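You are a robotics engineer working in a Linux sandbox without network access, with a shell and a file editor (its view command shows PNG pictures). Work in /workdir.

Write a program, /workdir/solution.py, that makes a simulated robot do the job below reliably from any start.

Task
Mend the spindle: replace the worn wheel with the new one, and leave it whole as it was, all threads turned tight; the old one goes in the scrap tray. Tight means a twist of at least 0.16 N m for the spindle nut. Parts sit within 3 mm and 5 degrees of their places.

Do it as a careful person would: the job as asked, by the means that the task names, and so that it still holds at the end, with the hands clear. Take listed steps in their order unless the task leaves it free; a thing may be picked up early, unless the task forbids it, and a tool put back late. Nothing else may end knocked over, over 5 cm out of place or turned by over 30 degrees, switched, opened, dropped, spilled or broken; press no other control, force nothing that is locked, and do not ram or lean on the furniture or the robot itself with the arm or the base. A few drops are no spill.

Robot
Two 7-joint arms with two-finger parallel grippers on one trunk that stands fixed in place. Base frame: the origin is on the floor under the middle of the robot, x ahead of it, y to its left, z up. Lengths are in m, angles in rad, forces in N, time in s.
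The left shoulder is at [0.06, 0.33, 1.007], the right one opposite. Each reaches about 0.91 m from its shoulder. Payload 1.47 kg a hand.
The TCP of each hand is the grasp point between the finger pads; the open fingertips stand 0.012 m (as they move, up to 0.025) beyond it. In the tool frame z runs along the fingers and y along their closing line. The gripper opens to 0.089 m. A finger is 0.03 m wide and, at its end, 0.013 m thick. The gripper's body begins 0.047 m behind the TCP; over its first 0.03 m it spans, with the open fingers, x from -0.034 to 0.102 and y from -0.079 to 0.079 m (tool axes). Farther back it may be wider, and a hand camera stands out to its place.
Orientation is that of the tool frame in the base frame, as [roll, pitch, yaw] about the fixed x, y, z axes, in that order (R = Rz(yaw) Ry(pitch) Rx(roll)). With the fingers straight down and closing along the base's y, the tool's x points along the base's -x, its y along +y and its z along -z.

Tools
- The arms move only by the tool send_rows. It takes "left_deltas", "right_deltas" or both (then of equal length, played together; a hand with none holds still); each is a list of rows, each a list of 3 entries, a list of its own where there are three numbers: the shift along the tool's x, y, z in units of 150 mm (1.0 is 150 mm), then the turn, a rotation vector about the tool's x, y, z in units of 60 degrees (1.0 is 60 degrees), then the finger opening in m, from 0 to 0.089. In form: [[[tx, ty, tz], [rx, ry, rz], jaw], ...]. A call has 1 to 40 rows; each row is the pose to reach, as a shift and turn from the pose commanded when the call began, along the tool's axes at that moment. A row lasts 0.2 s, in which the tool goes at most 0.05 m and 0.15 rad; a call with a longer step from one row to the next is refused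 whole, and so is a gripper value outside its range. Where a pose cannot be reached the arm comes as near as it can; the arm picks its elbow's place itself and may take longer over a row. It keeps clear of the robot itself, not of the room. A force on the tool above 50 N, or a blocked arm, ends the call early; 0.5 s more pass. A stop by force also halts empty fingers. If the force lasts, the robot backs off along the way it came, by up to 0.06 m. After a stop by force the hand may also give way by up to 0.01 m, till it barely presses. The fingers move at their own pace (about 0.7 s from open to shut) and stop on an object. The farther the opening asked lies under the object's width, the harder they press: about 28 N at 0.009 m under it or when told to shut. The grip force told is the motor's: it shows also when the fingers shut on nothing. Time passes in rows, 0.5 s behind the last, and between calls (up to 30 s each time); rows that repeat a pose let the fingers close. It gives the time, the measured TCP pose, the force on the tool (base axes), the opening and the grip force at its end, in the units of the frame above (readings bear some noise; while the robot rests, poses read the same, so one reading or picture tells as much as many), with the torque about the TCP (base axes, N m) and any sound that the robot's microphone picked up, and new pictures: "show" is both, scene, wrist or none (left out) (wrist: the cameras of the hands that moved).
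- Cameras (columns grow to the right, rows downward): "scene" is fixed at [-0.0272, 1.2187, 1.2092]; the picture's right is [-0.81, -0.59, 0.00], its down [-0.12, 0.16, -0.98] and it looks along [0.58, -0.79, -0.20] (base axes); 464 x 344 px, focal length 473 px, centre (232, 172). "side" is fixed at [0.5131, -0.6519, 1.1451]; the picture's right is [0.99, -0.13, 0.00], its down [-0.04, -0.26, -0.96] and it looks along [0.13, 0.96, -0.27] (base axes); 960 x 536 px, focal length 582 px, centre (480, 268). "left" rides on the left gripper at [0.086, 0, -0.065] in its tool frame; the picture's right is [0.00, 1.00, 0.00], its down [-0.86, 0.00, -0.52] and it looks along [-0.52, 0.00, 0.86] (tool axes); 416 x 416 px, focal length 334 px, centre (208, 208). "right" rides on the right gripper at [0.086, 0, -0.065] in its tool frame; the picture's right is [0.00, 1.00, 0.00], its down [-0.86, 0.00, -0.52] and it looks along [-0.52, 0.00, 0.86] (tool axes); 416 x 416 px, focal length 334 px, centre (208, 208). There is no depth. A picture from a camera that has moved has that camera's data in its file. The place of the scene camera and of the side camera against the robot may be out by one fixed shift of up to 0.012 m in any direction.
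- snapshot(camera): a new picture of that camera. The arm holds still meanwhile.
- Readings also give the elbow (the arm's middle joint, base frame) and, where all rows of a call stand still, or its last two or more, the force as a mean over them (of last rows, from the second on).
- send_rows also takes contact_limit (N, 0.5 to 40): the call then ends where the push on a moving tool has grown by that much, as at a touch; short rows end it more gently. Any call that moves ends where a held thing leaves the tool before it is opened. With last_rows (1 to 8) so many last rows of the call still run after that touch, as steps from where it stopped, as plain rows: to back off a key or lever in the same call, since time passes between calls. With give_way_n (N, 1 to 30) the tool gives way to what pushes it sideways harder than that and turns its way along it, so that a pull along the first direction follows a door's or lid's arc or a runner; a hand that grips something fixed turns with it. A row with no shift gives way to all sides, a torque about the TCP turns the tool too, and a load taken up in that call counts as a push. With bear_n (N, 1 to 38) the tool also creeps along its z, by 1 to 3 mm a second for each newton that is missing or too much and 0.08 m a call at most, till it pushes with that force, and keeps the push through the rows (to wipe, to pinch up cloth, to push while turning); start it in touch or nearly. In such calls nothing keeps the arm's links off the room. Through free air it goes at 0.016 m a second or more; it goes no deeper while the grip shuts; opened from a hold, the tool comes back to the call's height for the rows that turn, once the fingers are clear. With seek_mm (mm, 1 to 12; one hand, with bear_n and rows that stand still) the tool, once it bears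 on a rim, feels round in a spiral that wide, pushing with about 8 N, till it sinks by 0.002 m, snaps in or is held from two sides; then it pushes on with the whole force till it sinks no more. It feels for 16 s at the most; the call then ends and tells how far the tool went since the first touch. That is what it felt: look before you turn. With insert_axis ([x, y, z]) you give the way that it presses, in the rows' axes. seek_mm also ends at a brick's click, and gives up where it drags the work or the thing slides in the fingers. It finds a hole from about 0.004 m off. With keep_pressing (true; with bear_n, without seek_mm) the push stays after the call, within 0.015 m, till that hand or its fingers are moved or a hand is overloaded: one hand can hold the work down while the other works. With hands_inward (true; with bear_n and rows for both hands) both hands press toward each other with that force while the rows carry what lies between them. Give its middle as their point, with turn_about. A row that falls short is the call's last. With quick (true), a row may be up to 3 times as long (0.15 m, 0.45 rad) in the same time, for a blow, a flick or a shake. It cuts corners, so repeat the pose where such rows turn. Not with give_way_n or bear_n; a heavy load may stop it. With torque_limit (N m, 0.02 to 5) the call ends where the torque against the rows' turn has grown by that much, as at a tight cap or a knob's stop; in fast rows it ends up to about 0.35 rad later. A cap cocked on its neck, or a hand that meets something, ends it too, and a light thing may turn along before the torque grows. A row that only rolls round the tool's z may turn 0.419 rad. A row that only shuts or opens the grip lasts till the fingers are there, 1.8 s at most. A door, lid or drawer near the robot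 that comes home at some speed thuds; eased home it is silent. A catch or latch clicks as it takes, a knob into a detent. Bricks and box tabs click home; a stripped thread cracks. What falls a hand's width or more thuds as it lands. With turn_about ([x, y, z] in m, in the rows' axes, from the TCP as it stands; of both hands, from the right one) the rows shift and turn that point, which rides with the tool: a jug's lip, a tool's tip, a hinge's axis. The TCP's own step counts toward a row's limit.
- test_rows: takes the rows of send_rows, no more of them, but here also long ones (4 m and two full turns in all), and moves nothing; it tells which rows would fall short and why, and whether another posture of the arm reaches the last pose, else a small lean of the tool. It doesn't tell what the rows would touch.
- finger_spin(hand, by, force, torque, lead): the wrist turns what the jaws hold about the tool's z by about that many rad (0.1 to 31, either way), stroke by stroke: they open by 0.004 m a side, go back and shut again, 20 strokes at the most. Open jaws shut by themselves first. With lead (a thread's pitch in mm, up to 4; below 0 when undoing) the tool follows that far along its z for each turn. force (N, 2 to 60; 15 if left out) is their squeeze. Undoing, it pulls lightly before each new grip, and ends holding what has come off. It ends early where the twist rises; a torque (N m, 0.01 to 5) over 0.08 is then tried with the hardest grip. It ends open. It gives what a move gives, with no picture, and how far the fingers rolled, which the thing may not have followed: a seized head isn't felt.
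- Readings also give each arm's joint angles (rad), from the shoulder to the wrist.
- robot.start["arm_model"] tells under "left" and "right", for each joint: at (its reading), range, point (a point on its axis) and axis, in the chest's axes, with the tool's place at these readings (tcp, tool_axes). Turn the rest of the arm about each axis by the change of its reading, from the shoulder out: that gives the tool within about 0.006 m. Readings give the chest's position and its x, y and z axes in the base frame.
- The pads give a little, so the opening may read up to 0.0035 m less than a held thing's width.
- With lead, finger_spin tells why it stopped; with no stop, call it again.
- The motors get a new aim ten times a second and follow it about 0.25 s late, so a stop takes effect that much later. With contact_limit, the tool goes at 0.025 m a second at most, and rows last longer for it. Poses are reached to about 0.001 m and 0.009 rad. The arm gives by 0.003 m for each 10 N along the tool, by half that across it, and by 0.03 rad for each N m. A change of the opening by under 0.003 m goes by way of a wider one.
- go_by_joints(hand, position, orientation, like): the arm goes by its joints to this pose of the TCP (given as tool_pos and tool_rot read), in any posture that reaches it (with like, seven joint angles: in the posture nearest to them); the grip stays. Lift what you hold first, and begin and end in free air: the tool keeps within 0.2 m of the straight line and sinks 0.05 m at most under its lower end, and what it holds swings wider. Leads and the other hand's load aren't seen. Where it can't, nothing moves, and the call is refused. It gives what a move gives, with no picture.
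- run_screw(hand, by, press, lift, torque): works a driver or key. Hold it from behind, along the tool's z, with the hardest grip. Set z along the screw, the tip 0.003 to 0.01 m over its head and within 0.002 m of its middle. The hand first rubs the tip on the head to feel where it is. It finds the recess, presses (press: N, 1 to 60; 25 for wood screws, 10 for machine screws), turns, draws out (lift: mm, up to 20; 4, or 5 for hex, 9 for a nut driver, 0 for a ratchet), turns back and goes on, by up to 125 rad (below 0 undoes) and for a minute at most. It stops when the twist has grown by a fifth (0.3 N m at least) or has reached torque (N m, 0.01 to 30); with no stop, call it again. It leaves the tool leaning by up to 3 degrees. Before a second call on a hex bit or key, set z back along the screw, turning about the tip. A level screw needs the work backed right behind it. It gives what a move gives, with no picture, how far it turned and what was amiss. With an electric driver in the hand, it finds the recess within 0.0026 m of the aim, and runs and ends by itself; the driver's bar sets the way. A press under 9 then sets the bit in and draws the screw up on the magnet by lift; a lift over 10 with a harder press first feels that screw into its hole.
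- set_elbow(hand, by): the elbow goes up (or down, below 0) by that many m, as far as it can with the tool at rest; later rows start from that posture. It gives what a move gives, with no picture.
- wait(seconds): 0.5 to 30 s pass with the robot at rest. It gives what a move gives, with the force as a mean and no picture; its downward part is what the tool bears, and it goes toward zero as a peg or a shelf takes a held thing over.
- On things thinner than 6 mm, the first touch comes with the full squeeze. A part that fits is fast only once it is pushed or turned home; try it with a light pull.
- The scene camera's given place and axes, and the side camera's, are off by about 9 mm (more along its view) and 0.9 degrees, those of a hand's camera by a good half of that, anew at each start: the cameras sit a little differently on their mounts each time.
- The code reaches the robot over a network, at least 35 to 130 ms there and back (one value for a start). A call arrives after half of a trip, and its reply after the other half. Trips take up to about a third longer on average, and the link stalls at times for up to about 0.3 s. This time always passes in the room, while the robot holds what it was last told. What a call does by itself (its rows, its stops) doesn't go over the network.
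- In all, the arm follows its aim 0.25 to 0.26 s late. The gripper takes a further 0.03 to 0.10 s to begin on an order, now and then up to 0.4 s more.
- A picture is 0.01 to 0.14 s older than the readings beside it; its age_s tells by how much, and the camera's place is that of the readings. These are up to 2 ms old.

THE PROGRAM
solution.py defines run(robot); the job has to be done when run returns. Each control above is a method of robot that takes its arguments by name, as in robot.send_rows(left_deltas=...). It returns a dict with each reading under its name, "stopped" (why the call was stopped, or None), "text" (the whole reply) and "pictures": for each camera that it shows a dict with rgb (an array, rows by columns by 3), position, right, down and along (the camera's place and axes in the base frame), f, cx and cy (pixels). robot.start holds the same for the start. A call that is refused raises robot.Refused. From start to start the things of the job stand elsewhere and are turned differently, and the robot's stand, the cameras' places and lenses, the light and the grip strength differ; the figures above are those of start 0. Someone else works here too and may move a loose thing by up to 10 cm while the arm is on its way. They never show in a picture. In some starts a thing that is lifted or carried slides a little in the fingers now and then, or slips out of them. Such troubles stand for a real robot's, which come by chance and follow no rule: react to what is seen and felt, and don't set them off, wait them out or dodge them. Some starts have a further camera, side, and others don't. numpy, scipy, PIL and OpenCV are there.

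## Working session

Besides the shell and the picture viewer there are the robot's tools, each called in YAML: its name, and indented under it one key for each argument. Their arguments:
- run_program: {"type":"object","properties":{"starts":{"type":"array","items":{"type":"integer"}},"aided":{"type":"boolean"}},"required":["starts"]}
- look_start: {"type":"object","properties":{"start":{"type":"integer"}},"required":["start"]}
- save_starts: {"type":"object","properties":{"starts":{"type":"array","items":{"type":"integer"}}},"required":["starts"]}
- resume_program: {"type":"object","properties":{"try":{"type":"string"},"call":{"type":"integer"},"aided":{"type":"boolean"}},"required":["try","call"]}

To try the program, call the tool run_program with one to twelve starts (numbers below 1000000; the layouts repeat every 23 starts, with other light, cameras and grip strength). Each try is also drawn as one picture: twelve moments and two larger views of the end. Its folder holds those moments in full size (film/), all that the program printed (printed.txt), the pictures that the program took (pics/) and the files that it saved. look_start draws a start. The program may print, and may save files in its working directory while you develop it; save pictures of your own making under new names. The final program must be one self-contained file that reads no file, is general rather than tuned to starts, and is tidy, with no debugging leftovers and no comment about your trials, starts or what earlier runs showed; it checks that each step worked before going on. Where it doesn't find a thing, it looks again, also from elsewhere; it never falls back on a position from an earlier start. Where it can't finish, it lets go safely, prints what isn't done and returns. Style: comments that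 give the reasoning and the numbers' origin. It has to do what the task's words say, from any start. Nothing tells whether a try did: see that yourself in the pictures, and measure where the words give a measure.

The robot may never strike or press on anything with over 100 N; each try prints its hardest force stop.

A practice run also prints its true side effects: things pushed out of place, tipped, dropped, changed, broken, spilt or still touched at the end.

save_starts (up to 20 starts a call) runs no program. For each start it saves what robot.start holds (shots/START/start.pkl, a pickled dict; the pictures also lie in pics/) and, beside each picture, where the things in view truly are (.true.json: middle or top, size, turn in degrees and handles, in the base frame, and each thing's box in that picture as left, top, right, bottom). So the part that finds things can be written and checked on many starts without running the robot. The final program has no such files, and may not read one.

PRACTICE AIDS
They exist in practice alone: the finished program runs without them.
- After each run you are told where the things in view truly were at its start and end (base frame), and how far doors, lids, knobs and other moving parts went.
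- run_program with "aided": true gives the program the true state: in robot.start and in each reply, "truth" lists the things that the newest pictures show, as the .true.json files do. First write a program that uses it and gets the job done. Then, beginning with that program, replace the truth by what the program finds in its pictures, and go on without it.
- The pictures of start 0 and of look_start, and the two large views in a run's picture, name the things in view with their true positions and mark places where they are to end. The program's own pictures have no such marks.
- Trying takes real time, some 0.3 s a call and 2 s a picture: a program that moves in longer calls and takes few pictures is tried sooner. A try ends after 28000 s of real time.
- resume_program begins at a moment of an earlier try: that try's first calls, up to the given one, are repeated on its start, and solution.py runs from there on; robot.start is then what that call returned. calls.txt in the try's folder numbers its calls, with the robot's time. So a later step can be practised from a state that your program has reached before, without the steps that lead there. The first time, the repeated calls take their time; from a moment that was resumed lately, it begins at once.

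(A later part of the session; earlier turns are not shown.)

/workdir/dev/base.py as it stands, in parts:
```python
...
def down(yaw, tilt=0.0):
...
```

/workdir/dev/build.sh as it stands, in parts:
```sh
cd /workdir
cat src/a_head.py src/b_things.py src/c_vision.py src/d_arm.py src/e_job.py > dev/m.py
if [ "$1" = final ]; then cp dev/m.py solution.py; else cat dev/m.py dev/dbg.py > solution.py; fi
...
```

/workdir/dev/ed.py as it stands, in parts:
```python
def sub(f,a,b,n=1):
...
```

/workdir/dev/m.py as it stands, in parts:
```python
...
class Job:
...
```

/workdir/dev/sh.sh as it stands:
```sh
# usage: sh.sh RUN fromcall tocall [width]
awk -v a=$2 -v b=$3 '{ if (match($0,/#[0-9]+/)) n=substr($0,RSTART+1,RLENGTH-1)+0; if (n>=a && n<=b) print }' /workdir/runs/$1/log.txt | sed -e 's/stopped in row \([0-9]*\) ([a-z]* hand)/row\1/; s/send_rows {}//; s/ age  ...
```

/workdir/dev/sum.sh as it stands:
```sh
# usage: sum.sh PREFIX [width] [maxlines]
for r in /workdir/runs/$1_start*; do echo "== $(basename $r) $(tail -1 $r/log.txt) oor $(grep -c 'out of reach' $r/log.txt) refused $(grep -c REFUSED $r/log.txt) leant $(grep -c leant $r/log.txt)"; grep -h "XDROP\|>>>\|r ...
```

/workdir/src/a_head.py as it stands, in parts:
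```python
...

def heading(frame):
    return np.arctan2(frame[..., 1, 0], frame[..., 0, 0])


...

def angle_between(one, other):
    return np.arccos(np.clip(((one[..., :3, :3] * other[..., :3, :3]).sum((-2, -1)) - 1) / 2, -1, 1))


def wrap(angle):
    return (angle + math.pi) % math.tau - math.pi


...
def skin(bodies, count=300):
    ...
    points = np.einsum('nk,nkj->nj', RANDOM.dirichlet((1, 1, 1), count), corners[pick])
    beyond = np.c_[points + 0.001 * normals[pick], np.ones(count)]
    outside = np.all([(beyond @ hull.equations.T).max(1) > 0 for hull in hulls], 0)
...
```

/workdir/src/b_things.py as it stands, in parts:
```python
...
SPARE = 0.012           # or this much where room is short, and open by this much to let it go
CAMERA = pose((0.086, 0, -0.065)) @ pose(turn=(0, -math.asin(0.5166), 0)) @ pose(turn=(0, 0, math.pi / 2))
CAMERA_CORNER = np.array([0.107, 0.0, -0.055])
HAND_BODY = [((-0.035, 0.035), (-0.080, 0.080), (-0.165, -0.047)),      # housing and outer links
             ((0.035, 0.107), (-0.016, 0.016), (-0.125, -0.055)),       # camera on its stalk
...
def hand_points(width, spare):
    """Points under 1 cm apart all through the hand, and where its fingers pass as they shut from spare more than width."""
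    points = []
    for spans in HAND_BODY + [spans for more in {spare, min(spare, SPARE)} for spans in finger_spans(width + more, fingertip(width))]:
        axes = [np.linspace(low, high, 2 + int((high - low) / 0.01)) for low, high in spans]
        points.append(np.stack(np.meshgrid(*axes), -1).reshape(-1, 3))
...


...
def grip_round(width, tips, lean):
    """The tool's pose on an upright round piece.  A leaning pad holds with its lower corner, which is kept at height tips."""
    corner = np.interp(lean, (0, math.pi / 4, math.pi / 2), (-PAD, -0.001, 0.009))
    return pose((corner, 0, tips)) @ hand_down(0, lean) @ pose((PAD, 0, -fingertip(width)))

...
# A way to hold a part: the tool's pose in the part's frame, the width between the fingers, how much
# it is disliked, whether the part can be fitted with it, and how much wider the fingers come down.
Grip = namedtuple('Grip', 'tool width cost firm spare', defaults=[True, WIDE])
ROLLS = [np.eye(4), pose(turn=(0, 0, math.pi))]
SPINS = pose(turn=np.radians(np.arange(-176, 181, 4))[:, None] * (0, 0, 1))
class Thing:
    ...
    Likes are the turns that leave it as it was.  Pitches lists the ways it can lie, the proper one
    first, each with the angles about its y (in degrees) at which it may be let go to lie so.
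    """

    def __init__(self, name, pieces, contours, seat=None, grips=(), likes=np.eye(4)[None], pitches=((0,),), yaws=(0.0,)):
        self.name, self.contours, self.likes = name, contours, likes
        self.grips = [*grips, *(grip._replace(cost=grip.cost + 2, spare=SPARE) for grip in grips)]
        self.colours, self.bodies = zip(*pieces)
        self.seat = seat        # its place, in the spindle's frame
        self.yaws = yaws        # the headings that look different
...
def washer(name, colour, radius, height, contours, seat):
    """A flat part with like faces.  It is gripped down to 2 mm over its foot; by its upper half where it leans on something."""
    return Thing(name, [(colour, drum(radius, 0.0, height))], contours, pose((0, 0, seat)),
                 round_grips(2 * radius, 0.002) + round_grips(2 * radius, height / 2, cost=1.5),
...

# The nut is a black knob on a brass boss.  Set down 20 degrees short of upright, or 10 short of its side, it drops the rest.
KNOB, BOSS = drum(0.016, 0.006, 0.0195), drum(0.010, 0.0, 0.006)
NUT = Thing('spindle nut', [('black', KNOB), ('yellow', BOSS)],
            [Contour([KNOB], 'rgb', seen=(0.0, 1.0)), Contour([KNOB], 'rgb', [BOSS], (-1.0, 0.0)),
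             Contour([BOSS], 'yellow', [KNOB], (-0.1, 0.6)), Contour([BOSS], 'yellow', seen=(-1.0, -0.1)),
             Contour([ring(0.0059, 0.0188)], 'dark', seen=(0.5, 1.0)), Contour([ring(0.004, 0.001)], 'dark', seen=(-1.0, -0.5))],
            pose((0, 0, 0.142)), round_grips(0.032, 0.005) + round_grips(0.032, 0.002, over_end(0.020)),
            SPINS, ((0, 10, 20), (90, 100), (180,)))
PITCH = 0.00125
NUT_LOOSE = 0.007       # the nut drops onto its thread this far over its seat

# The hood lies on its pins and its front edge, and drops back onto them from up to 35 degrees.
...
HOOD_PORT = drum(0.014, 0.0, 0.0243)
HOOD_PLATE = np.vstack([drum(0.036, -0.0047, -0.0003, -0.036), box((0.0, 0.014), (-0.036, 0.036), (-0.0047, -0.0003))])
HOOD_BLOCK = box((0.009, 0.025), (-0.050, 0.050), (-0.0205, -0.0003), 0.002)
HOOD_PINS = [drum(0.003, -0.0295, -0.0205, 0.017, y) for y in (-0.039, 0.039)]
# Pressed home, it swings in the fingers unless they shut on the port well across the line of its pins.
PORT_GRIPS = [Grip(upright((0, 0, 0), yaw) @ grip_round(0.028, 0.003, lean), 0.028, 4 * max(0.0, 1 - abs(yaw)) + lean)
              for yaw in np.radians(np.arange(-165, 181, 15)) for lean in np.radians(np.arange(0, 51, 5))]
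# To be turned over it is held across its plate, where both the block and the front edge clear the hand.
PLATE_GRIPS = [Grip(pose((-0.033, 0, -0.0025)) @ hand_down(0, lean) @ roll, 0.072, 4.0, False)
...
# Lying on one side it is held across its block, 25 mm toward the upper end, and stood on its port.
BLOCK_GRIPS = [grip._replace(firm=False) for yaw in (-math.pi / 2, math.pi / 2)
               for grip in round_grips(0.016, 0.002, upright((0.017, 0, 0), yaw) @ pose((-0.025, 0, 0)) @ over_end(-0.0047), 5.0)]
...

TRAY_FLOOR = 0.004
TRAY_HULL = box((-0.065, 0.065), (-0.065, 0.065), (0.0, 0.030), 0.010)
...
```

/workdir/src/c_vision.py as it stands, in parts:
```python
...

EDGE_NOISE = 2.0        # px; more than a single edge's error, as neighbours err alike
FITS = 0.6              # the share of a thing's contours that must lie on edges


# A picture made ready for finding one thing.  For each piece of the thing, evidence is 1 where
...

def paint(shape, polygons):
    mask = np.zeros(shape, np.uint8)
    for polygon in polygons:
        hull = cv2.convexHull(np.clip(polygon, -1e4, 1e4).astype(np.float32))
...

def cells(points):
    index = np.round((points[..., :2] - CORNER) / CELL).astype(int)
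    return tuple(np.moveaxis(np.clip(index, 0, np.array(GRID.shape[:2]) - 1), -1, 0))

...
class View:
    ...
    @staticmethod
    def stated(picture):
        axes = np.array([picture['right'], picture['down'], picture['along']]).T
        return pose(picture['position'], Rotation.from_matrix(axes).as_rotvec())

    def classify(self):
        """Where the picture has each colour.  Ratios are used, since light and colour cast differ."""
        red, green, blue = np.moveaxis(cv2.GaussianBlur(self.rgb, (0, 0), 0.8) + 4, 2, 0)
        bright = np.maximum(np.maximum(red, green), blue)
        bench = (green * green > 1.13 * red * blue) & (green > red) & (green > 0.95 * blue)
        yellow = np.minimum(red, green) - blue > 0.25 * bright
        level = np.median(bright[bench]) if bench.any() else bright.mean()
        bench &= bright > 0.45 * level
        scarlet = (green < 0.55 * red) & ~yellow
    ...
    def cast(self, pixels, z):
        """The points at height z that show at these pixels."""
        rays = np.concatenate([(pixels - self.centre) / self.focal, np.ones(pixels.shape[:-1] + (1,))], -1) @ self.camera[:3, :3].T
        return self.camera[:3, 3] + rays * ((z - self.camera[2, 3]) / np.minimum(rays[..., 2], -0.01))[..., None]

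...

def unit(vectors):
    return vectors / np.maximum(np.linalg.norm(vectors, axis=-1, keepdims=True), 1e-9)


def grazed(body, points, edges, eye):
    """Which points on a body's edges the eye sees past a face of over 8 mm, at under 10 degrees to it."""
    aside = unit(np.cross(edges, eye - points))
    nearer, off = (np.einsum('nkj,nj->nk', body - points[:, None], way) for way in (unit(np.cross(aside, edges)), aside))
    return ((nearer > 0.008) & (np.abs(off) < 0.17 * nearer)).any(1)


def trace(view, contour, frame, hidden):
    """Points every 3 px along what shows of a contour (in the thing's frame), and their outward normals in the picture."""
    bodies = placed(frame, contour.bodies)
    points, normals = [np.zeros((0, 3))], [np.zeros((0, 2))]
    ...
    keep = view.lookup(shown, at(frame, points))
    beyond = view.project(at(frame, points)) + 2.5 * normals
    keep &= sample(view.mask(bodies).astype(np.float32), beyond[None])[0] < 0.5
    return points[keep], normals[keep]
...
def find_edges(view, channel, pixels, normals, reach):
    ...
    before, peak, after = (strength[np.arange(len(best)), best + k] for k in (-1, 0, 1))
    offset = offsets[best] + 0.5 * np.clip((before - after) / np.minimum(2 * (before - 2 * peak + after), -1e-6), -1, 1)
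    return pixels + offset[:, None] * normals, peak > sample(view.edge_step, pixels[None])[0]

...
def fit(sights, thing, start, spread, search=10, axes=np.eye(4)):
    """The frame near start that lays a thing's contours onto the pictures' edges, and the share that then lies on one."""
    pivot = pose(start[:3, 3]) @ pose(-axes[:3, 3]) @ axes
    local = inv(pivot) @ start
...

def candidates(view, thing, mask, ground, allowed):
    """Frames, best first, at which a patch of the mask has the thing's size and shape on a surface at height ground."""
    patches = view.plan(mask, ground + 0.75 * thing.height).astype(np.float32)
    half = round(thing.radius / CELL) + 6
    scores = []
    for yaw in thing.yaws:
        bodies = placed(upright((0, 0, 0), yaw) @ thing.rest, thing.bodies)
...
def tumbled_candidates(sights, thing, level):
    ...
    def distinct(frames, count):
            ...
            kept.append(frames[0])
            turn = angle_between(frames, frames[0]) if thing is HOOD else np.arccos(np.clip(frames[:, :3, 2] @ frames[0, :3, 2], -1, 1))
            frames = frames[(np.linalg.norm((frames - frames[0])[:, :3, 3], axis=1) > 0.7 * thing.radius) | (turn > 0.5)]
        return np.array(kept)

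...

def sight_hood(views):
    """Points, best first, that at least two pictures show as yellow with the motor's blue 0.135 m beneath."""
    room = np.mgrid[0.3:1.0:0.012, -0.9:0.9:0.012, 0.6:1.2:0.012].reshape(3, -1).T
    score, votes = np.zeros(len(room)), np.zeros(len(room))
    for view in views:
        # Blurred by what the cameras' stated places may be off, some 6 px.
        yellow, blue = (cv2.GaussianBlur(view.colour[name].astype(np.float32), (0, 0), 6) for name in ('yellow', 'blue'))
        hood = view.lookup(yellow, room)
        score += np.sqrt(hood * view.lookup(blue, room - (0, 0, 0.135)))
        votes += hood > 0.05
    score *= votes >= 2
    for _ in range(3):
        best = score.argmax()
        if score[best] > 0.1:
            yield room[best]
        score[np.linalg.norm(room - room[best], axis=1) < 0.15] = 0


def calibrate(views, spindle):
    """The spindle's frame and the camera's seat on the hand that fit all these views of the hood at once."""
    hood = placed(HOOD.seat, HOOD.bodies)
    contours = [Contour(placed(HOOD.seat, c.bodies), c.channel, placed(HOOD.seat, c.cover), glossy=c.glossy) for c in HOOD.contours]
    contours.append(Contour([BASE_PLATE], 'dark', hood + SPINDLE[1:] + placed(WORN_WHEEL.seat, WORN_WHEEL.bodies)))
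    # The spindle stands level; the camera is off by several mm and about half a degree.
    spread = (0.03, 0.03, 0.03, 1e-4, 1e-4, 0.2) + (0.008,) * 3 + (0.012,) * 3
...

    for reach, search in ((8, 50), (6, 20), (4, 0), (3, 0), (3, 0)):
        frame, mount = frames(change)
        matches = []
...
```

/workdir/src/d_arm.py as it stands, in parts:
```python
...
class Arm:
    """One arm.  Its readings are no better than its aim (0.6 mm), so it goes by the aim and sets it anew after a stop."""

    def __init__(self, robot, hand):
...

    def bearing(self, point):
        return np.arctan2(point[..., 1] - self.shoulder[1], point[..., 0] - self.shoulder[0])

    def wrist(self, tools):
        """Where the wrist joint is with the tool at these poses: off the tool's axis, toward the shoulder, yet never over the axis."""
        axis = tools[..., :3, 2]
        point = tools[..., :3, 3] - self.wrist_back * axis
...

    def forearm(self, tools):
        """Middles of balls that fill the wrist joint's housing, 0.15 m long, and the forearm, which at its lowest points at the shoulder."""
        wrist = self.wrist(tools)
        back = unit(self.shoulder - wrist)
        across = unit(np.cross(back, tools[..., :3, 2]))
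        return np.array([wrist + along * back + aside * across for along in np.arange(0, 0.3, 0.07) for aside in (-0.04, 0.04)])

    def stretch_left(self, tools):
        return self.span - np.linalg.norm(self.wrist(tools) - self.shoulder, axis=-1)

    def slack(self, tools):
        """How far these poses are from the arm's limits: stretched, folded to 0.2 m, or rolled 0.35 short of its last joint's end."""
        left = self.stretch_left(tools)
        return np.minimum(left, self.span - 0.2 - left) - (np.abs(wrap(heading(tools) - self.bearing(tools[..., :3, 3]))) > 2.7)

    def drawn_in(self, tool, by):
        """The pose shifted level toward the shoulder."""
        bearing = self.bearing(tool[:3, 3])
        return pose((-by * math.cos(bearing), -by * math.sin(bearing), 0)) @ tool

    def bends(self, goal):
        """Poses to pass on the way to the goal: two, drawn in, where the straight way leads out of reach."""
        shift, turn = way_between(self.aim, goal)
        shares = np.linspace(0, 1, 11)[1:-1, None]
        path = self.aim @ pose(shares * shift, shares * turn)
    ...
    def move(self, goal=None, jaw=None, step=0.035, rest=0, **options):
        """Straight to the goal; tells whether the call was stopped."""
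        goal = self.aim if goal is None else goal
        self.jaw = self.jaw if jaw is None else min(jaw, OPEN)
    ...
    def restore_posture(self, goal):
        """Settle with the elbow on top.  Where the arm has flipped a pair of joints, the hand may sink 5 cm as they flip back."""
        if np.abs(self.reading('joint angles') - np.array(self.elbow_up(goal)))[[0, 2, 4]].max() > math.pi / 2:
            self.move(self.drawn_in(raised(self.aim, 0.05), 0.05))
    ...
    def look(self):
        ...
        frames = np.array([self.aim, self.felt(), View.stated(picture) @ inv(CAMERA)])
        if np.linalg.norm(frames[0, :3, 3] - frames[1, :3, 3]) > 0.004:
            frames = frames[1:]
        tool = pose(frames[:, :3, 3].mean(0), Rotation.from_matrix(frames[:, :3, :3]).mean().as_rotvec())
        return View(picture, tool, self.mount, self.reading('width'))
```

```bash
cd /workdir && cat dev/drops.py | head -40; for r in runs/02[0-9]_start* runs/031_start*; do awk -v r=$(basename $r) '/XDROP/{x=1; next} /left the tool/{last=$0} /slipped out of the fingers/{ if(!x){ print r, substr($0,1,60), "|", substr(last,1,90)}; x=0 }' $r/log.txt 2>/dev/null; done | sed -e 's/Trying again: the//; s/ slipped out of.*|/ |/; s/send_rows {}//; s/  */ /g' | cut -c1-130
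```

```text
from off import *
import functools
@functools.lru_cache(None)
def cached(r): return load(r)
def drops():
    out=[]
    for f in sorted(glob.glob('/workdir/runs/022_*/drops.pkl')):
        r=f.split('/')[3]
        for d in pickle.load(open(f,'rb')):
            d['run']=r; out.append(d)
    return out
def crop(v,p,half=55,sc=2.4,gain=1.6):
    c=np.clip(v.project(np.array(p)),half,416-half).astype(int)
    im=np.clip(255*(v.rgb/255)**(1/gain),0,255).astype(np.uint8)[c[1]-half:c[1]+half,c[0]-half:c[0]+half]
    return cv2.resize(im,None,fx=sc,fy=sc,interpolation=cv2.INTER_CUBIC)
if __name__=='__main__':
    ims=[]
    for d in drops():
        if d['name']!=sys.argv[1] or d['truth']['centre'][2]<.7: continue
        D,V=cached(d['run'])
        for k in list(range(*d['near']))[:2]:
            im=crop(V[k],d['truth']['centre'],int(sys.argv[2]),130/int(sys.argv[2])); cv2.putText(im,'%s t%s'%(d['run'][-2:],d['truth']['tilt']),(3,14),0,0.5,(255,0,255),1); ims.append(im)
    save(ims,cols=6)
023_start10 >>> #166 new wheel | #166 [0.6658, 0.455, 0.8137] 0.0 [0.8, 0.3, 0.5] ['stopped in row 11 (left
023_start14 >>> #204 spindle nut | #204 [0.6416, 0.3437, 0.8181] 0.0001 [0.1, 0.3, 0.1] ['stopped in row 11 (
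024_start12 >>> #84 spindle nut | 
024_start12 >>> #117 clamp flange | #117 [0.6458, 0.1018, 0.9503] 0.0 [0.5, 0.2, -0.7] ['heard: thud', 'stoppe
024_start12 >>> #147 worn wheel | #147 [0.705, 0.2486, 0.9296] 0.0002 [-0.2, -0.5, 0.0] ['stopped in row 11 
024_start12 >>> #265 spindle nut | #265 [0.6885, 0.4127, 0.82] 0.0 [0.3, -0.1, -0.9] ['stopped in row 11 (lef
024_start12 >>> #324 spindle nut | #265 [0.6885, 0.4127, 0.82] 0.0 [0.3, -0.1, -0.9] ['stopped in row 11 (lef
024_start4 >>> #161 dust hood | #161 [0.6735, 0.5333, 0.985] 0.0 [-0.5, 0.4, 0.0] ['heard: thud', 'stopped
024_start4 >>> #351 spindle nut | #351 [0.656, 0.1122, 0.9512] 0.0002 [-0.3, 2.4, -0.3] ['stopped in row 4 (
024_start41 >>> #182 clamp flange | #182 [0.6276, 0.0592, 0.8174] 0.0001 [-0.5, -0.2, 0.1] ['stopped in row 11
024_start43 >>> #202 spindle nut | #202 [0.6903, 0.3424, 0.8182] 0.0003 [0.2, 0.0, 0.0] ['stopped in row 10 (
024_start43 >>> #255 spindle nut | #202 [0.6903, 0.3424, 0.8182] 0.0003 [0.2, 0.0, 0.0] ['stopped in row 10 (
024_start47 >>> #158 new wheel | #158 [0.6202, 0.3351, 0.8118] 0.0 [0.5, 1.7, 0.0] ['stopped in row 10 (lef
024_start8 >>> #44 dust hood | 
024_start8 >>> #279 clamp flange | #279 [0.6605, 0.3358, 0.9493] 0.0 [0.1, -2.1, 0.0] ['heard: thud', 'stoppe
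024_start8 >>> #359 clamp flange | #359 [0.6555, 0.3509, 0.9496] 0.0001 [-1.2, 2.4, -1.9] ['heard: thud', 'st
024_start8 >>> #417 spindle nut | #417 [0.692, 0.3545, 0.8108] 0.0001 [0.2, -0.4, 0.5] ['stopped in row 10 (
025_start14 >>> #50 dust hood | #50 [0.6434, 0.5963, 0.829] 0.0 [0.7, 0.8, -0.2] ['heard: thud', 'stopped 
025_start14 >>> #119 clamp flange | #51 [0.6426, 0.5953, 0.8303] 0.0 [-0.4, 0.3, 1.3] ['stopped in row 1 (left
025_start48 >>> #181 clamp flange | #181 [0.6275, 0.0592, 0.8128] 0.0002 [0.1, -0.8, 0.0] ['stopped in row 11 
026_start3 >>> #44 dust hood | #44 [0.7414, 0.251, 0.9878] 0.0001 [-0.7, -0.8, -0.2] ['heard: pop', 'stop
026_start3 >>> #99 spindle nut | #44 [0.7414, 0.251, 0.9878] 0.0001 [-0.7, -0.8, -0.2] ['heard: pop', 'stop
026_start3 >>> #130 clamp flange | #130 [0.7049, 0.2506, 0.9369] 0.0 [0.2, 0.4, -0.3] ['stopped in row 11 (le
026_start3 >>> #241 spindle nut | #241 [0.6507, 0.1059, 0.8192] 0.0 [0.4, -0.3, 0.0] ['stopped in row 11 (le
026_start5 >>> #41 dust hood | #41 [0.7374, -0.3097, 0.9871] 0.0 [-0.3, -0.3, 0.1] ['heard: pop', 'stoppe
026_start5 >>> #258 dust hood | #258 [0.536, -0.6525, 0.9836] 0.0 [0.0, 0.2, -0.6] ['stopped in row 5 (rig
028_start16 >>> #106 clamp flange | #106 [0.5886, 0.3166, 0.9495] 0.0 [0.6, 0.7, 0.2] ['stopped in row 5 (left
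028_start28 >>> #277 spindle nut | 
028_start36 >>> #103 clamp flange | #103 [0.5505, -0.3208, 0.9488] 0.0001 [0.5, 0.3, -0.5] ['heard: thud', 'st
028_start36 >>> #172 new wheel | #172 [0.8761, -0.2337, 0.8041] 0.0 [0.1, -0.2, -0.9] ['stopped in row 9 (r
028_start36 >>> #281 spindle nut | #281 [0.5858, -0.4391, 0.8194] 0.0 [0.4, -0.8, 0.3] ['stopped in row 11 (r
028_start59 >>> #75 spindle nut | 
028_start9 >>> #104 clamp flange | #104 [0.7029, 0.1996, 0.9459] 0.0 [0.6, 0.0, 0.6] ['stopped in row 11 (lef
031_start17 >>> #186 x the dust hood | #186 [0.684, 0.4116, 0.9868] 0.0 [0.1, 1.6, 0.9] ['heard: thud', 'stopped 
031_start17 >>> #216 dust hood | #216 [0.7058, 0.3272, 0.8379] 0.0003 [0.1, -0.3, -0.1] ['stopped in row 11
031_start17 >>> #546 worn wheel | #546 [0.6462, -0.1234, 0.8663] 0.0001 [0.7, -0.4, 3.1] ['stopped in row 3 
031_start3 >>> #79 dust hood | #79 [0.6713, 0.5216, 0.8351] 0.0001 [-1.4, 0.4, -0.3] ['stopped in row 10 
031_start3 >>> #252 dust hood | #79 [0.6713, 0.5216, 0.8351] 0.0001 [-1.4, 0.4, -0.3] ['stopped in row 10 
031_start5 >>> #112 x the dust hood | 
031_start5 >>> #163 x the dust hood | 
```

```bash
cd /workdir && bash dev/build.sh final && awk 'length>120' solution.py | wc -l; awk 'length>130' solution.py | wc -l; python3 -m pyflakes solution.py 2>&1 | head; python3 -m pycodestyle --version 2>&1 | head -1; grep -h "Stopped" runs/02[0-9]_start*/printed.txt | sort | uniq -c; grep -l "Stopped" runs/02[0-9]_start*/printed.txt
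```

```text
1671 solution.py
53
15
python3.13: No module named pyflakes
python3.13: No module named pycodestyle
      1 Stopped: 0.102 is not a number from 0 to 0.089.
     11 Stopped: the dust hood could not be brought to the spindle.
      2 Stopped: the spindle nut could not be brought to the bench.
      1 Stopped: the spindle nut could not be brought to the spindle.
      2 Stopped: the spindle nut does not come off.
      1 Stopped: the worn wheel could not be brought to the tray.
runs/021_start10/printed.txt
runs/021_start11/printed.txt
runs/021_start12/printed.txt
runs/021_start14/printed.txt
runs/021_start15/printed.txt
runs/021_start3/printed.txt
runs/021_start4/printed.txt
runs/021_start6/printed.txt
runs/021_start7/printed.txt
runs/021_start8/printed.txt
runs/021_start9/printed.txt
runs/023_start4/printed.txt
runs/023_start8/printed.txt
runs/024_start43/printed.txt
runs/024_start8/printed.txt
runs/026_start1/printed.txt
runs/026_start6/printed.txt
runs/028_start13/printed.txt
```

```bash
cd /workdir && cp -r src src_v2 && for f in src/*.py; do awk -v f=$(basename $f) 'length>120{print f":"NR":"length}' $f; done | tr '\n' ' '; python3 - <<'E'
import ast,re,collections
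s=open('/workdir/solution.py').read(); t=ast.parse(s)
defs=set()
for n in ast.walk(t):
    if isinstance(n,(ast.FunctionDef,ast.ClassDef)): defs.add(n.name)
    if isinstance(n,ast.Name) and isinstance(n.ctx,ast.Store): defs.add(n.id)
    if isinstance(n,ast.Attribute) and isinstance(n.ctx,ast.Store): defs.add(n.attr)
    if isinstance(n,ast.arg): defs.add(n.arg)
use=collections.Counter()
for n in ast.walk(t):
    if isinstance(n,ast.Name) and isinstance(n.ctx,ast.Load): use[n.id]+=1
    if isinstance(n,ast.Attribute) and isinstance(n.ctx,ast.Load): use[n.attr]+=1
print('\nunused',[d for d in defs if not use[d]])
for f in ast.walk(t):
    if isinstance(f,ast.FunctionDef):
        st={n.id for n in ast.walk(f) if isinstance(n,ast.Name) and isinstance(n.ctx,ast.Store)}|{a.arg for a in f.args.args}
        ld={n.id for n in ast.walk(f) if isinstance(n,ast.Name) and isinstance(n.ctx,ast.Load)}
        u=st-ld-{'_','self'}
        if u: print(f.name,u)
E
for r in 024_start43 024_start8 026_start1 026_start6; do echo == $r; grep -h ">>>\|XDROP" runs/$r/log.txt | cut -c1-120 | uniq -c -f2 | tail -8; grep -o "true \[[^]]*\]" runs/$r/log.txt | tail -1; done
```

```text
b_things.py:29:123 b_things.py:31:134 b_things.py:46:126 b_things.py:87:121 b_things.py:125:128 b_things.py:141:125 b_things.py:146:129 b_things.py:166:130 b_things.py:167:136 b_things.py:168:132 c_vision.py:97:131 c_vision.py:126:121 c_vision.py:131:123 c_vision.py:215:122 c_vision.py:294:136 c_vision.py:295:121 c_vision.py:323:121 c_vision.py:338:132 d_arm.py:4:122 d_arm.py:23:135 d_arm.py:30:141 d_arm.py:34:128 d_arm.py:40:134 d_arm.py:42:128 d_arm.py:104:130 e_job.py:110:123 e_job.py:181:133 e_job.py:186:127 e_job.py:198:131 e_job.py:203:135 e_job.py:207:121 e_job.py:239:124 e_job.py:246:128 e_job.py:253:139 e_job.py:262:122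 e_job.py:274:124 e_job.py:283:129 e_job.py:308:132 e_job.py:324:126 e_job.py:407:129 e_job.py:425:126 e_job.py:439:123 e_job.py:452:124 e_job.py:477:125 e_job.py:496:124 e_job.py:521:122 e_job.py:568:125 e_job.py:609:123 e_job.py:681:126 e_job.py:717:122 e_job.py:831:121 e_job.py:838:133 e_job.py:846:127 
unused ['__init__', 'run', '_']
== 024_start43
      1 >>> #202 Trying again: the spindle nut slipped out of the fingers.
      1 >>> #234 Setting it down for a new grip: the grip on the spindle nut does not serve where it is to go.
      1 >>> #246 Trying again: the spindle nut did not come down where it should.
      1 >>> #248 Setting it down for a new grip: the grip on the spindle nut does not serve where it is to go.
      1 >>> #255 Trying again: the spindle nut slipped out of the fingers.
      1 >>> #481 Stopped: the spindle nut could not be brought to the spindle.
      1 >>> #481 Not done: put on the spindle nut; tighten the spindle nut; put on the dust hood.
true [0.708, 0.429, 0.754]
== 024_start8
      1 >>> #337 Setting it down for a new grip: the clamp flange cannot be made out in the fingers.
      1 >>> #349 Trying again: the clamp flange did not come down where it should.
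      1 >>> #356 Setting it down for a new grip: the clamp flange cannot be made out in the fingers.
      1 >>> #359 Trying again: the clamp flange slipped out of the fingers.
      1 >>> #417 Trying again: the spindle nut slipped out of the fingers.
      1 >>> #487 Stopped: 0.102 is not a number from 0 to 0.089.
      1 >>> #487 Not done: put on the dust hood.
      1 >>> #488        ~~~~~^^^^^^^^^^^^^^^
true [0.705, 0.2, 0.892]
== 026_start1
      1 XDROP dust hood [ 31.   20.7 245. ]
      1 >>> #252 Trying again: the dust hood slipped out of the fingers.
     19 >>> #293 Trying again: the dust hood is nowhere to be seen.
      1 >>> #1051 Stopped: the dust hood could not be brought to the spindle.
      1 >>> #1051 Not done: put on the dust hood; see the worn wheel in the tray.
true [0.577, 0.352, 0.045]
== 026_start6
      1 XDROP dust hood [ 19.   66.5 245. ]
      1 >>> #247 Trying again: the dust hood slipped out of the fingers.
     19 >>> #297 Trying again: the fingertip missed the dust hood.
      1 >>> #480 Stopped: the dust hood could not be brought to the spindle.
      1 >>> #480 Not done: put on the dust hood; see the worn wheel in the tray.
true [0.713, 0.49, 0.766]
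```

```bash
cd /workdir && cat dev/ed.py; cat dev/t_reg.py | head -50; cat dev/off.py
```

```text
def sub(f,a,b,n=1):
    f='/workdir/src/'+f if not f.startswith('/') else f
    s=open(f).read(); assert s.count(a)>=1,(f,a)
    assert n!=1 or s.count(a)==1,(f,a,s.count(a))
    open(f,'w').write(s.replace(a,b))
def between(f,a,b,new):
    f='/workdir/src/'+f if not f.startswith('/') else f
    s=open(f).read(); i=s.index(a); j=s.index(b,i) if b else len(s)
    open(f,'w').write(s[:i]+new+s[j:])
"""replay of the recorded normal looks: acceptance and error against the truth"""
from off import *
import multiprocessing as mp
C={'dust hood': (-0.023, 0, -0.0025), 'spindle nut': (0, 0, 0.01), 'clamp flange': (0, 0, 0.005)}
def one(r):
    j,D,V=job_of(r); out=[]; base=dict(j.frames); done=set(); last={}
    for f in D['fits']:
        k,name,start,spread=f[:4]
        if (k,name) in done or k<D['cal'][0] or name not in TH: continue
        done.add((k,name)); v=V[k]; part=TH[name]; t=v.truth.get(name)
        if t is None or part is TRAY: continue
        j.frames={TRAY:base[TRAY]}; j.held=None
        for n,q in v.truth.items():
            if n in TH and n!=name and TH[n] not in(TRAY,HOOD) and q['tilt']==0: j.frames[TH[n]]=pose(np.array(q['centre'])-C.get(n,(0,0,.008)))
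        c=C.get(name,(0,0,.008)); tr=np.array(t['centre'])
        if spread[0]==0.02:
            kind='spot'; ok=j.spot(v,part); fr=j.frames.get(part); S=[j.sight(v,part,j.level+.009)]
            if not ok: fr,sh=fit(S,part,f[6],ON_GROUND)
        elif spread[0]==0.001:
            kind='spin'; frames=[raised(j.seat(part),by) for by in (0.0,NUT_LOOSE)]; S=[j.sight(v,part,at(frames[0],part.centre)[2])]
            ok=j.recognise(S,part,frames,ON_SPINDLE); fr=j.frames.get(part)
            if not ok: fr,sh=fit(S,part,frames[0],ON_SPINDLE)
        else:
            kind='hold'; j.held=part; j.in_hand=inv(v.tool)@start; ok=j.measure_hold(v); fr=v.tool@j.in_hand; j.held=None; S=[j.sight(v,part,2)]
        sh=fit(S if kind!='hold' else [Sight(v,v.hidden())],part,fr,(1e-4,)*6,0)[1]
        ay,no=votes(S,part,fr[None])[:,0]
        out.append((kind,name,r,v.call,ok,sh,ay,no,(at(fr,c)-tr)*1000,math.degrees(tilt(fr)),t['tilt']))
    return out
if __name__=='__main__':
    cv2.setNumThreads(1)
    runs=[x.split('/')[-2] for p in sys.argv[1:] for x in sorted(glob.glob('/workdir/runs/%s*/data.pkl'%p))]
    with mp.Pool(2) as p: R=sum(p.map(one,['/workdir/runs/'+r for r in runs]),[])
    pickle.dump(R,open('/tmp/reg.pkl','wb'))
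    for kind in ('spot','spin','hold'):
        for name in TH:
            X=[x for x in R if x[0]==kind and x[1]==name]; G=[x for x in X if x[4] and np.abs(x[8]).max()<5]
            if G:
                e=np.array([x[8] for x in G]); print(kind,name[:9],len(G),'/',len(X),'share>=%.2f aye>=%.2f no/aye<=%.2f'%(min(x[5] for x in G),min(x[6] for x in G),max(x[7]/max(x[6],.01) for x in G)),'mean',e.mean(0).round(1),'sd',e.std(0).round(1),'tilt max %.1f'%max(abs(x[9]-x[10]) for x in G))
            for x in X:
                if not(x[4] and np.abs(x[8]).max()<5): print('    ',x[2][-11:],x[3],x[4],'%.2f %.2f %.2f'%x[5:8],x[8].round(),'%.0f/%d'%x[9:])
import sys; sys.path.insert(0,'/workdir/dev')
from m import *
import m, pickle, glob
from PIL import Image
np.set_printoptions(precision=2,suppress=True,linewidth=160)
TH={t.name:t for t in (HOOD, NUT, FLANGE, WORN_WHEEL, NEW_WHEEL, TRAY)}
def rundir(r): return r if r.startswith('/') else '/workdir/runs/'+r
def load(r):
    D=pickle.load(open(rundir(r)+'/data.pkl','rb')); V=[]
    for d in D['views']:
        v=View(d,d['tool'],D['mount'] if D['mount'] is not None else CAMERA,d['width']); v.call=d['call']; v.truth=d['truth']; v.aim=d['aim']; V.append(v)
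    return D,V
def img(v,sc=2,txt=''):
    im=cv2.resize(v.rgb.astype(np.uint8),None,fx=sc,fy=sc,interpolation=cv2.INTER_CUBIC)
    cv2.putText(im,'#%d %s'%(v.call,txt),(3,14),0,0.5,(255,0,255),1); return im
def dots(im,uv,sc,col=(255,0,255),r=1):
    for p in uv: cv2.circle(im,tuple(np.round((p+.5)*sc-.5).astype(int).tolist()),r,col,-1)
def hulls(im,v,bodies,sc,col=(0,255,255)):
    for b in bodies: cv2.polylines(im,[np.round(cv2.convexHull(((v.project(b)+.5)*sc-.5).astype(np.float32))).astype(np.int32)],True,col,1)
def save(ims,f='/workdir/v/a.png',cols=3):
    h=max(i.shape[0] for i in ims);w=max(i.shape[1] for i in ims)
    S=np.zeros((h*((len(ims)+cols-1)//cols),w*min(cols,len(ims)),3),np.uint8)
    for k,i in enumerate(ims): S[k//cols*h:k//cols*h+i.shape[0],k%cols*w:k%cols*w+i.shape[1]]=i
    Image.fromarray(S).save(f)
def shown(v,name,frame):
    w=at(inv(frame),v.camera[:3,3]); w=w[2]/np.linalg.norm(w); return [c for c in TH[name].contours if c.seen[0]<w<=c.seen[1]]
def overlay(v,name,frame,hidden,sc=2,txt=''):
    im=img(v,sc,txt)
    for c in shown(v,name,frame):
        p,n=trace(v,c,frame,hidden); dots(im,v.project(at(frame,p)),sc,r=0 if sc<1.5 else 1)
    return im
def job_of(r):
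    D,V=load(r); s=int(rundir(r).split('start')[-1])%23
    class R: Refused=Exception
    R.start=pickle.load(open('/workdir/shots/%d/start.pkl'%s,'rb')); R.start['arm_model']=pickle.load(open('/workdir/dev/arm_model0.pkl','rb'))
    j=Job(R); j.arm=Arm(R,'right' if s in (5,13) else 'left'); j.spindle=D['spindle']; j.arm.mount=D['mount']
    views=V[:D['cal'][0]]
    j.frames={p:j.seat(p) for p in (HOOD,NUT,FLANGE,WORN_WHEEL)}
    j.fitted=set(j.frames)
    for t in (TRAY,NEW_WHEEL): any(j.spot(v,t) for v in views[::-1])
    j.map_clutter(views)
    return j,D,V
def zoom(v,name,frame,hidden,sc=7,half=60,gain=2.0,txt=''):
    cs=shown(v,name,frame)
    im=cv2.resize(np.clip(255*(v.rgb/255)**(1/gain),0,255).astype(np.uint8),None,fx=sc,fy=sc,interpolation=cv2.INTER_CUBIC)
    for c in cs:
        p,n=trace(v,c,frame,hidden); dots(im,v.project(at(frame,p)),sc,r=1)
    p,n,f,t=match(v,cs,frame,hidden,2); dots(im,f,sc,(0,255,0),1)
    c=np.clip(v.project(frame[:3,3]),half,416-half).astype(int)
    im=im[(c[1]-half)*sc:(c[1]+half)*sc,(c[0]-half)*sc:(c[0]+half)*sc].copy()
    cv2.putText(im,'#%d %s'%(v.call,txt),(3,14),0,0.5,(255,0,255),1); return im
def hid(f): return np.unpackbits(f[4]).reshape(416,416)>0
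if __name__=='__main__':
    D,V=load(sys.argv[1]); calls=[int(x) for x in sys.argv[4:]]; sc=float(sys.argv[2]); ims=[]
    for k,v in enumerate(V):
        if v.call in calls:
            F=[f for f in D['fits'] if f[0]==k]
            if F:
                f=max(F,key=lambda f:f[-1]); ims.append(overlay(v,f[1],f[6],np.unpackbits(f[4]).reshape(v.shape)>0,sc,'%s %.2f'%(f[1],f[-1])))
            else: ims.append(img(v,sc))
    save(ims,cols=int(sys.argv[3]))
```

```bash
cd /workdir/dev && cat > /tmp/tidy1.py <<'E'
import sys; sys.path.insert(0,'/workdir/dev')
from ed import *
f='a_head.py'
sub(f,'''def wrap(angle):''','''def wrap(angle):''')
sub(f,'''def heading(frame):
''','''def unit(vectors):
    return vectors / np.maximum(np.linalg.norm(vectors, axis=-1, keepdims=True), 1e-9)


def heading(frame):
''')
sub(f,'''def angle_between(one, other):
''','''def angle_between(one, other):
    """The angle of the turn that leads from one frame to the other."""
''')
sub(f,'''    beyond = np.c_[points''','''    # Where two bodies join, a step of 1 mm outward leads into the other.
    beyond = np.c_[points''')

f='b_things.py'
between(f,'CAMERA = pose(','HAND_BODY','''CAMERA = pose((0.086, 0, -0.065), (0, -math.asin(0.5166), 0)) @ pose(turn=(0, 0, math.pi / 2))
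CAMERA_CORNER = np.array([0.107, 0.0, -0.055])      # the point of its housing that stands out most
''')
between(f,'''    """Points under 1 cm apart''','''        axes = [np.linspace''','''    """Points under 1 cm apart all through the hand, also where its fingers pass as they shut by spare to width."""
    fingers = [spans for more in {spare, min(spare, SPARE)} for spans in finger_spans(width + more, fingertip(width))]
    points = []
    for spans in HAND_BODY + fingers:
''')
sub(f,'''    """The tool's pose on an upright round piece.  A leaning pad holds with its lower corner, which is kept at height tips."""
''','''    """The tool's pose on an upright round piece, with the lowest corner of the pads at height tips.

    A leaning pad holds with that corner, so the more it leans, the farther the corner is put toward the middle.
    """
''')
sub(f,'''    first, each with the angles about its y (in degrees) at which it may be let go to lie so.
    """

    def __init__(self, name, pieces, contours, seat=None, grips=(), likes=np.eye(4)[None], pitches=((0,),), yaws=(0.0,)):
        self.name, self.contours, self.likes = name, contours, likes
''','''    first, each with the angles about its y (in degrees) at which it may be let go to lie so.
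    """

    def __init__(self, name, pieces, contours, seat=None, grips=(), likes=np.eye(4)[None], pitches=((0,),),
                 yaws=(0.0,)):
        self.name, self.contours, self.likes = name, contours, likes
        # Each grip may also be made with the fingers less wide, which leaves less room for error.
''')
sub(f,'''# it is disliked, whether the part can be fitted with it, and how much wider the fingers come down.
''','''# it is disliked, whether the part can be fitted with it, and how much wider the fingers come down.
# All costs are weights for choosing; their unit is what one radian of the hand's lean costs.
''')
sub(f,'''    """A flat part with like faces.  It is gripped down to 2 mm over its foot; by its upper half where it leans on something."""
''','''    """A flat part with like faces, gripped down to 2 mm over its foot, or by its upper half where it leans."""
''')
between(f,'# The nut is a black knob','PITCH = ','''# The nut is a black knob on a brass boss.  Set down 20 degrees short of upright, or 10 short
# of its side, it drops the rest.
KNOB, BOSS = drum(0.016, 0.006, 0.0195), drum(0.010, 0.0, 0.006)
NUT = Thing('spindle nut', [('black', KNOB), ('yellow', BOSS)],
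            [Contour([KNOB], 'rgb', seen=(0.0, 1.0)), Contour([KNOB], 'rgb', [BOSS], (-1.0, 0.0)),
             Contour([BOSS], 'yellow', [KNOB], (-0.1, 0.6)), Contour([BOSS], 'yellow', seen=(-1.0, -0.1)),
             Contour([ring(0.0059, 0.0188)], 'dark', seen=(0.5, 1.0)),
             Contour([ring(0.004, 0.001)], 'dark', seen=(-1.0, -0.5))],
            pose((0, 0, 0.142)), round_grips(0.032, 0.005) + round_grips(0.032, 0.002, over_end(0.020)),
            SPINS, ((0, 10, 20), (90, 100), (180,)))
''')
sub(f,'PITCH = 0.00125\n','PITCH = 0.00125         # of an M8 thread\n')
sub(f,'''HOOD_PLATE = np.vstack([drum(0.036, -0.0047, -0.0003, -0.036), box((0.0, 0.014), (-0.036, 0.036), (-0.0047, -0.0003))])
''','''HOOD_PLATE = np.vstack([drum(0.036, -0.0047, -0.0003, -0.036), box((0.0, 0.014), (-0.036, 0.036), (-0.0047, -0.0003))])
''')
between(f,'PORT_GRIPS = [','# To be turned over','''PORT_GRIPS = [Grip(upright((0, 0, 0), yaw) @ grip_round(0.028, 0.003, lean), 0.028, lean + 4 * max(0, 1 - abs(yaw)))
              for yaw in np.radians(np.arange(-165, 181, 15)) for lean in np.radians(np.arange(0, 51, 5))]
''')
between(f,'BLOCK_GRIPS = [','TRAY_FLOOR','''BLOCK_ENDS = [upright((0.017, 0, 0), yaw) @ pose((-0.025, 0, 0)) @ over_end(-0.0047)
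              for yaw in (-math.pi / 2, math.pi / 2)]
BLOCK_GRIPS = [grip._replace(firm=False) for end in BLOCK_ENDS for grip in round_grips(0.016, 0.002, end, 5.0)]
HOOD = Thing('dust hood',
             [('yellow', HOOD_PLATE), ('yellow', HOOD_BLOCK), ('black', HOOD_PORT)]
             + [('grey', pin) for pin in HOOD_PINS],
             [Contour([HOOD_PLATE, HOOD_BLOCK], 'yellow', [HOOD_PORT], glossy=True),
              Contour([HOOD_PORT], 'dark', seen=(0.0, 1.0))],
             pose((0.036, 0, 0.1715)), PORT_GRIPS + PLATE_GRIPS + BLOCK_GRIPS,
             pitches=((-16, 0, 15, 25), (114,), (180,)), yaws=np.arange(24) * math.tau / 24)

''')

f='c_vision.py'
between(f,'def unit(vectors):','def grazed','')
sub(f,'''EDGE_NOISE = 2.0        # px; more than a single edge's error, as neighbours err alike
FITS = 0.6              # the share of a thing's contours that must lie on edges

''','''EDGE_NOISE = 2.0        # px; more than a single edge's error, as neighbours err alike
FITS = 0.6              # the share of a thing's contours that must lie on edges; glints and shadows spoil some
''')
sub(f,'''def paint(shape, polygons):
''','''def paint(shape, polygons):
    """A mask of the polygons' convex hulls, drawn to a sixteenth of a pixel."""
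''')
sub(f,'''def cells(points):
''','''def cells(points):
    """The index of the map's cells under these points."""
''')
sub(f,'''    def stated(picture):
''','''    def stated(picture):
        """The camera's frame as the picture's own data give it."""
''')
sub(f,'''        """Where the picture has each colour.  Ratios are used, since light and colour cast differ."""
        red, green, blue = np.moveaxis(cv2.GaussianBlur(self.rgb, (0, 0), 0.8) + 4, 2, 0)
''','''        """Where the picture has each colour.

        Light and colour cast differ, so the limits are ratios, each set between the colours that it parts,
        and brightness is judged against the bench's green.  Adding 4 keeps grain from colouring what is black.
        """
        red, green, blue = np.moveaxis(cv2.GaussianBlur(self.rgb, (0, 0), 0.8) + 4, 2, 0)
''')
sub(f,'''        rays = np.concatenate([(pixels - self.centre) / self.focal, np.ones(pixels.shape[:-1] + (1,))], -1) @ self.camera[:3, :3].T
''','''        rays = np.insert((pixels - self.centre) / self.focal, 2, 1.0, -1) @ self.camera[:3, :3].T
''')
sub(f,'''    nearer, off = (np.einsum('nkj,nj->nk', body - points[:, None], way) for way in (unit(np.cross(aside, edges)), aside))
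''','''    nearer, off = (np.einsum('nkj,nj->nk', body - points[:, None], way)
                   for way in (unit(np.cross(aside, edges)), aside))
''')
sub(f,'''    """Points every 3 px along what shows of a contour (in the thing's frame), and their outward normals in the picture."""
''','''    """Points of the thing, every 3 px along what shows of a contour, and their outward normals in the picture."""
''')
sub(f,'''    beyond = view.project(at(frame, points)) + 2.5 * normals
''','''    # Where one body's outline runs over another of the same colour there is no edge.
    beyond = view.project(at(frame, points)) + 2.5 * normals
''')
sub(f,'''    offset = offsets[best] + 0.5 * np.clip((before - after) / np.minimum(2 * (before - 2 * peak + after), -1e-6), -1, 1)
''','''    # The top of the parabola through these three.
    offset = offsets[best] + 0.5 * np.clip((before - after) / np.minimum(2 * (before - 2 * peak + after), -1e-6), -1, 1)
''')
sub(f,'''    """The frame near start that lays a thing's contours onto the pictures' edges, and the share that then lies on one."""
''','''    """The frame near start that lays a thing's contours onto the pictures' edges, and the share that lies on one.

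    Spread tells how far it may go along and about these axes; the first step may jump by search px.
    """
''')
sub(f,'''def candidates(view, thing, mask, ground, allowed):
    """Frames, best first, at which a patch of the mask has the thing's size and shape on a surface at height ground."""
''','''def candidates(view, thing, mask, ground, allowed):
    """Frames, best first, at which a patch of the mask has the size and shape of the thing lying at height ground.

    The score is the share of the mask within the outline less that in a 12 mm band round it; a third is enough.
    """
''')
sub(f,'''            turn = angle_between(frames, frames[0]) if thing is HOOD else np.arccos(np.clip(frames[:, :3, 2] @ frames[0, :3, 2], -1, 1))
            frames = frames[(np.linalg.norm((frames - frames[0])[:, :3, 3], axis=1) > 0.7 * thing.radius) | (turn > 0.5)]
''','''            shift = np.linalg.norm((frames - frames[0])[:, :3, 3], axis=1)
            swing = np.arccos(np.clip(frames[:, :3, 2] @ frames[0, :3, 2], -1, 1))
            turn = angle_between(frames, frames[0]) if thing is HOOD else swing
            frames = frames[(shift > 0.7 * thing.radius) | (turn > 0.5)]
''')
between(f,'def sight_hood','def calibrate','''def sight_hood(views):
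    """Points within reach, best first, that two or more pictures show as yellow with the motor's blue beneath."""
    room = np.mgrid[0.3:1.0:0.012, -0.9:0.9:0.012, 0.6:1.2:0.012].reshape(3, -1).T
    score, witnesses = np.zeros(len(room)), np.zeros(len(room))
    for view in views:
        # Blurred by what the cameras' stated places may be off, some 6 px.
        yellow, blue = (cv2.GaussianBlur(view.colour[name].astype(np.float32), (0, 0), 6)
                        for name in ('yellow', 'blue'))
        hood = view.lookup(yellow, room)
        # The motor's middle is 0.135 m under the hood's top.
        score += np.sqrt(hood * view.lookup(blue, room - (0, 0, 0.135)))
        witnesses += hood > 0.05
    score *= witnesses >= 2
    for _ in range(3):
        best = score.argmax()
        if score[best] > 0.1:
            yield room[best]
        score[np.linalg.norm(room - room[best], axis=1) < 0.15] = 0


''')
sub(f,'''    contours = [Contour(placed(HOOD.seat, c.bodies), c.channel, placed(HOOD.seat, c.cover), glossy=c.glossy) for c in HOOD.contours]
''','''    contours = [Contour(placed(HOOD.seat, c.bodies), c.channel, placed(HOOD.seat, c.cover), glossy=c.glossy)
                for c in HOOD.contours]
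''')
sub(f,'''    for reach, search in ((8, 50), (6, 20), (4, 0), (3, 0), (3, 0)):
''','''    # From coarse to fine; the base plate, whose edge is fainter, joins in once the hood is matched.
    for reach, search in ((8, 50), (6, 20), (4, 0), (3, 0), (3, 0)):
''')
sub(f,'''    """The spindle's frame and the camera's seat on the hand that fit all these views of the hood at once."""
''','''    """The spindle's frame and the camera's seat on the hand that fit all these views at once, and how well."""
''')

f='d_arm.py'
sub(f,'''    """One arm.  Its readings are no better than its aim (0.6 mm), so it goes by the aim and sets it anew after a stop."""
''','''    """One arm.  Its readings are no better than its aim (0.6 mm), so it goes by the aim, set anew after a stop."""
''')
sub(f,'''    def bearing(self, point):
''','''    def bearing(self, point):
        """The direction in which a point lies from the shoulder."""
''')
sub(f,'''        """Where the wrist joint is with the tool at these poses: off the tool's axis, toward the shoulder, yet never over the axis."""
''','''        """The wrist joint's place at these tool poses: off the tool's axis toward the shoulder, but never over it."""
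''')
between(f,'    def forearm','    def drawn_in','''    def forearm(self, tools):
        """Middles of balls that fill the wrist joint's housing, 0.15 m long, and the forearm.

        At its lowest the forearm points at the shoulder.
        """
        wrist = self.wrist(tools)
        back = unit(self.shoulder - wrist)
        across = unit(np.cross(back, tools[..., :3, 2]))
        return np.array([wrist + along * back + aside * across
                         for along in np.arange(0, 0.3, 0.07) for aside in (-0.04, 0.04)])

    def stretch_left(self, tools):
        return self.span - np.linalg.norm(self.wrist(tools) - self.shoulder, axis=-1)

    def slack(self, tools):
        """How far these poses are from the arm's being stretched, or folded to 0.2 m.

        It is below zero where the hand is rolled to within 0.35 rad of its last joint's end.
        """
        left = self.stretch_left(tools)
        rolled = np.abs(wrap(heading(tools) - self.bearing(tools[..., :3, 3]))) > 2.7
        return np.minimum(left, self.span - 0.2 - left) - rolled

''')
sub(f,'''        """Straight to the goal; tells whether the call was stopped."""
''','''        """Straight to the goal, then rest rows at it; tells whether the call was stopped.

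        Rows stay under their limits of 0.05 m and 0.15 rad, and are given in units of 150 mm and 60 degrees.
        """
''')
sub(f,'''        """Settle with the elbow on top.  Where the arm has flipped a pair of joints, the hand may sink 5 cm as they flip back."""
''','''        """Settle with the elbow on top.  If a pair of joints has to flip back for it, the hand may sink by 5 cm."""
''')
sub(f,'''        if np.linalg.norm(frames[0, :3, 3] - frames[1, :3, 3]) > 0.004:
            frames = frames[1:]
''','''        if np.linalg.norm(frames[0, :3, 3] - frames[1, :3, 3]) > 0.004:
            # That is more than noise: the arm is not at its aim.
            frames = frames[1:]
''')
E
python3 /tmp/tidy1.py && cd .. && for f in src/[a-d]*.py; do awk -v f=$(basename $f) 'length>120{print f":"NR":"length": "$0}' $f; done
```

```text
(no output)
```

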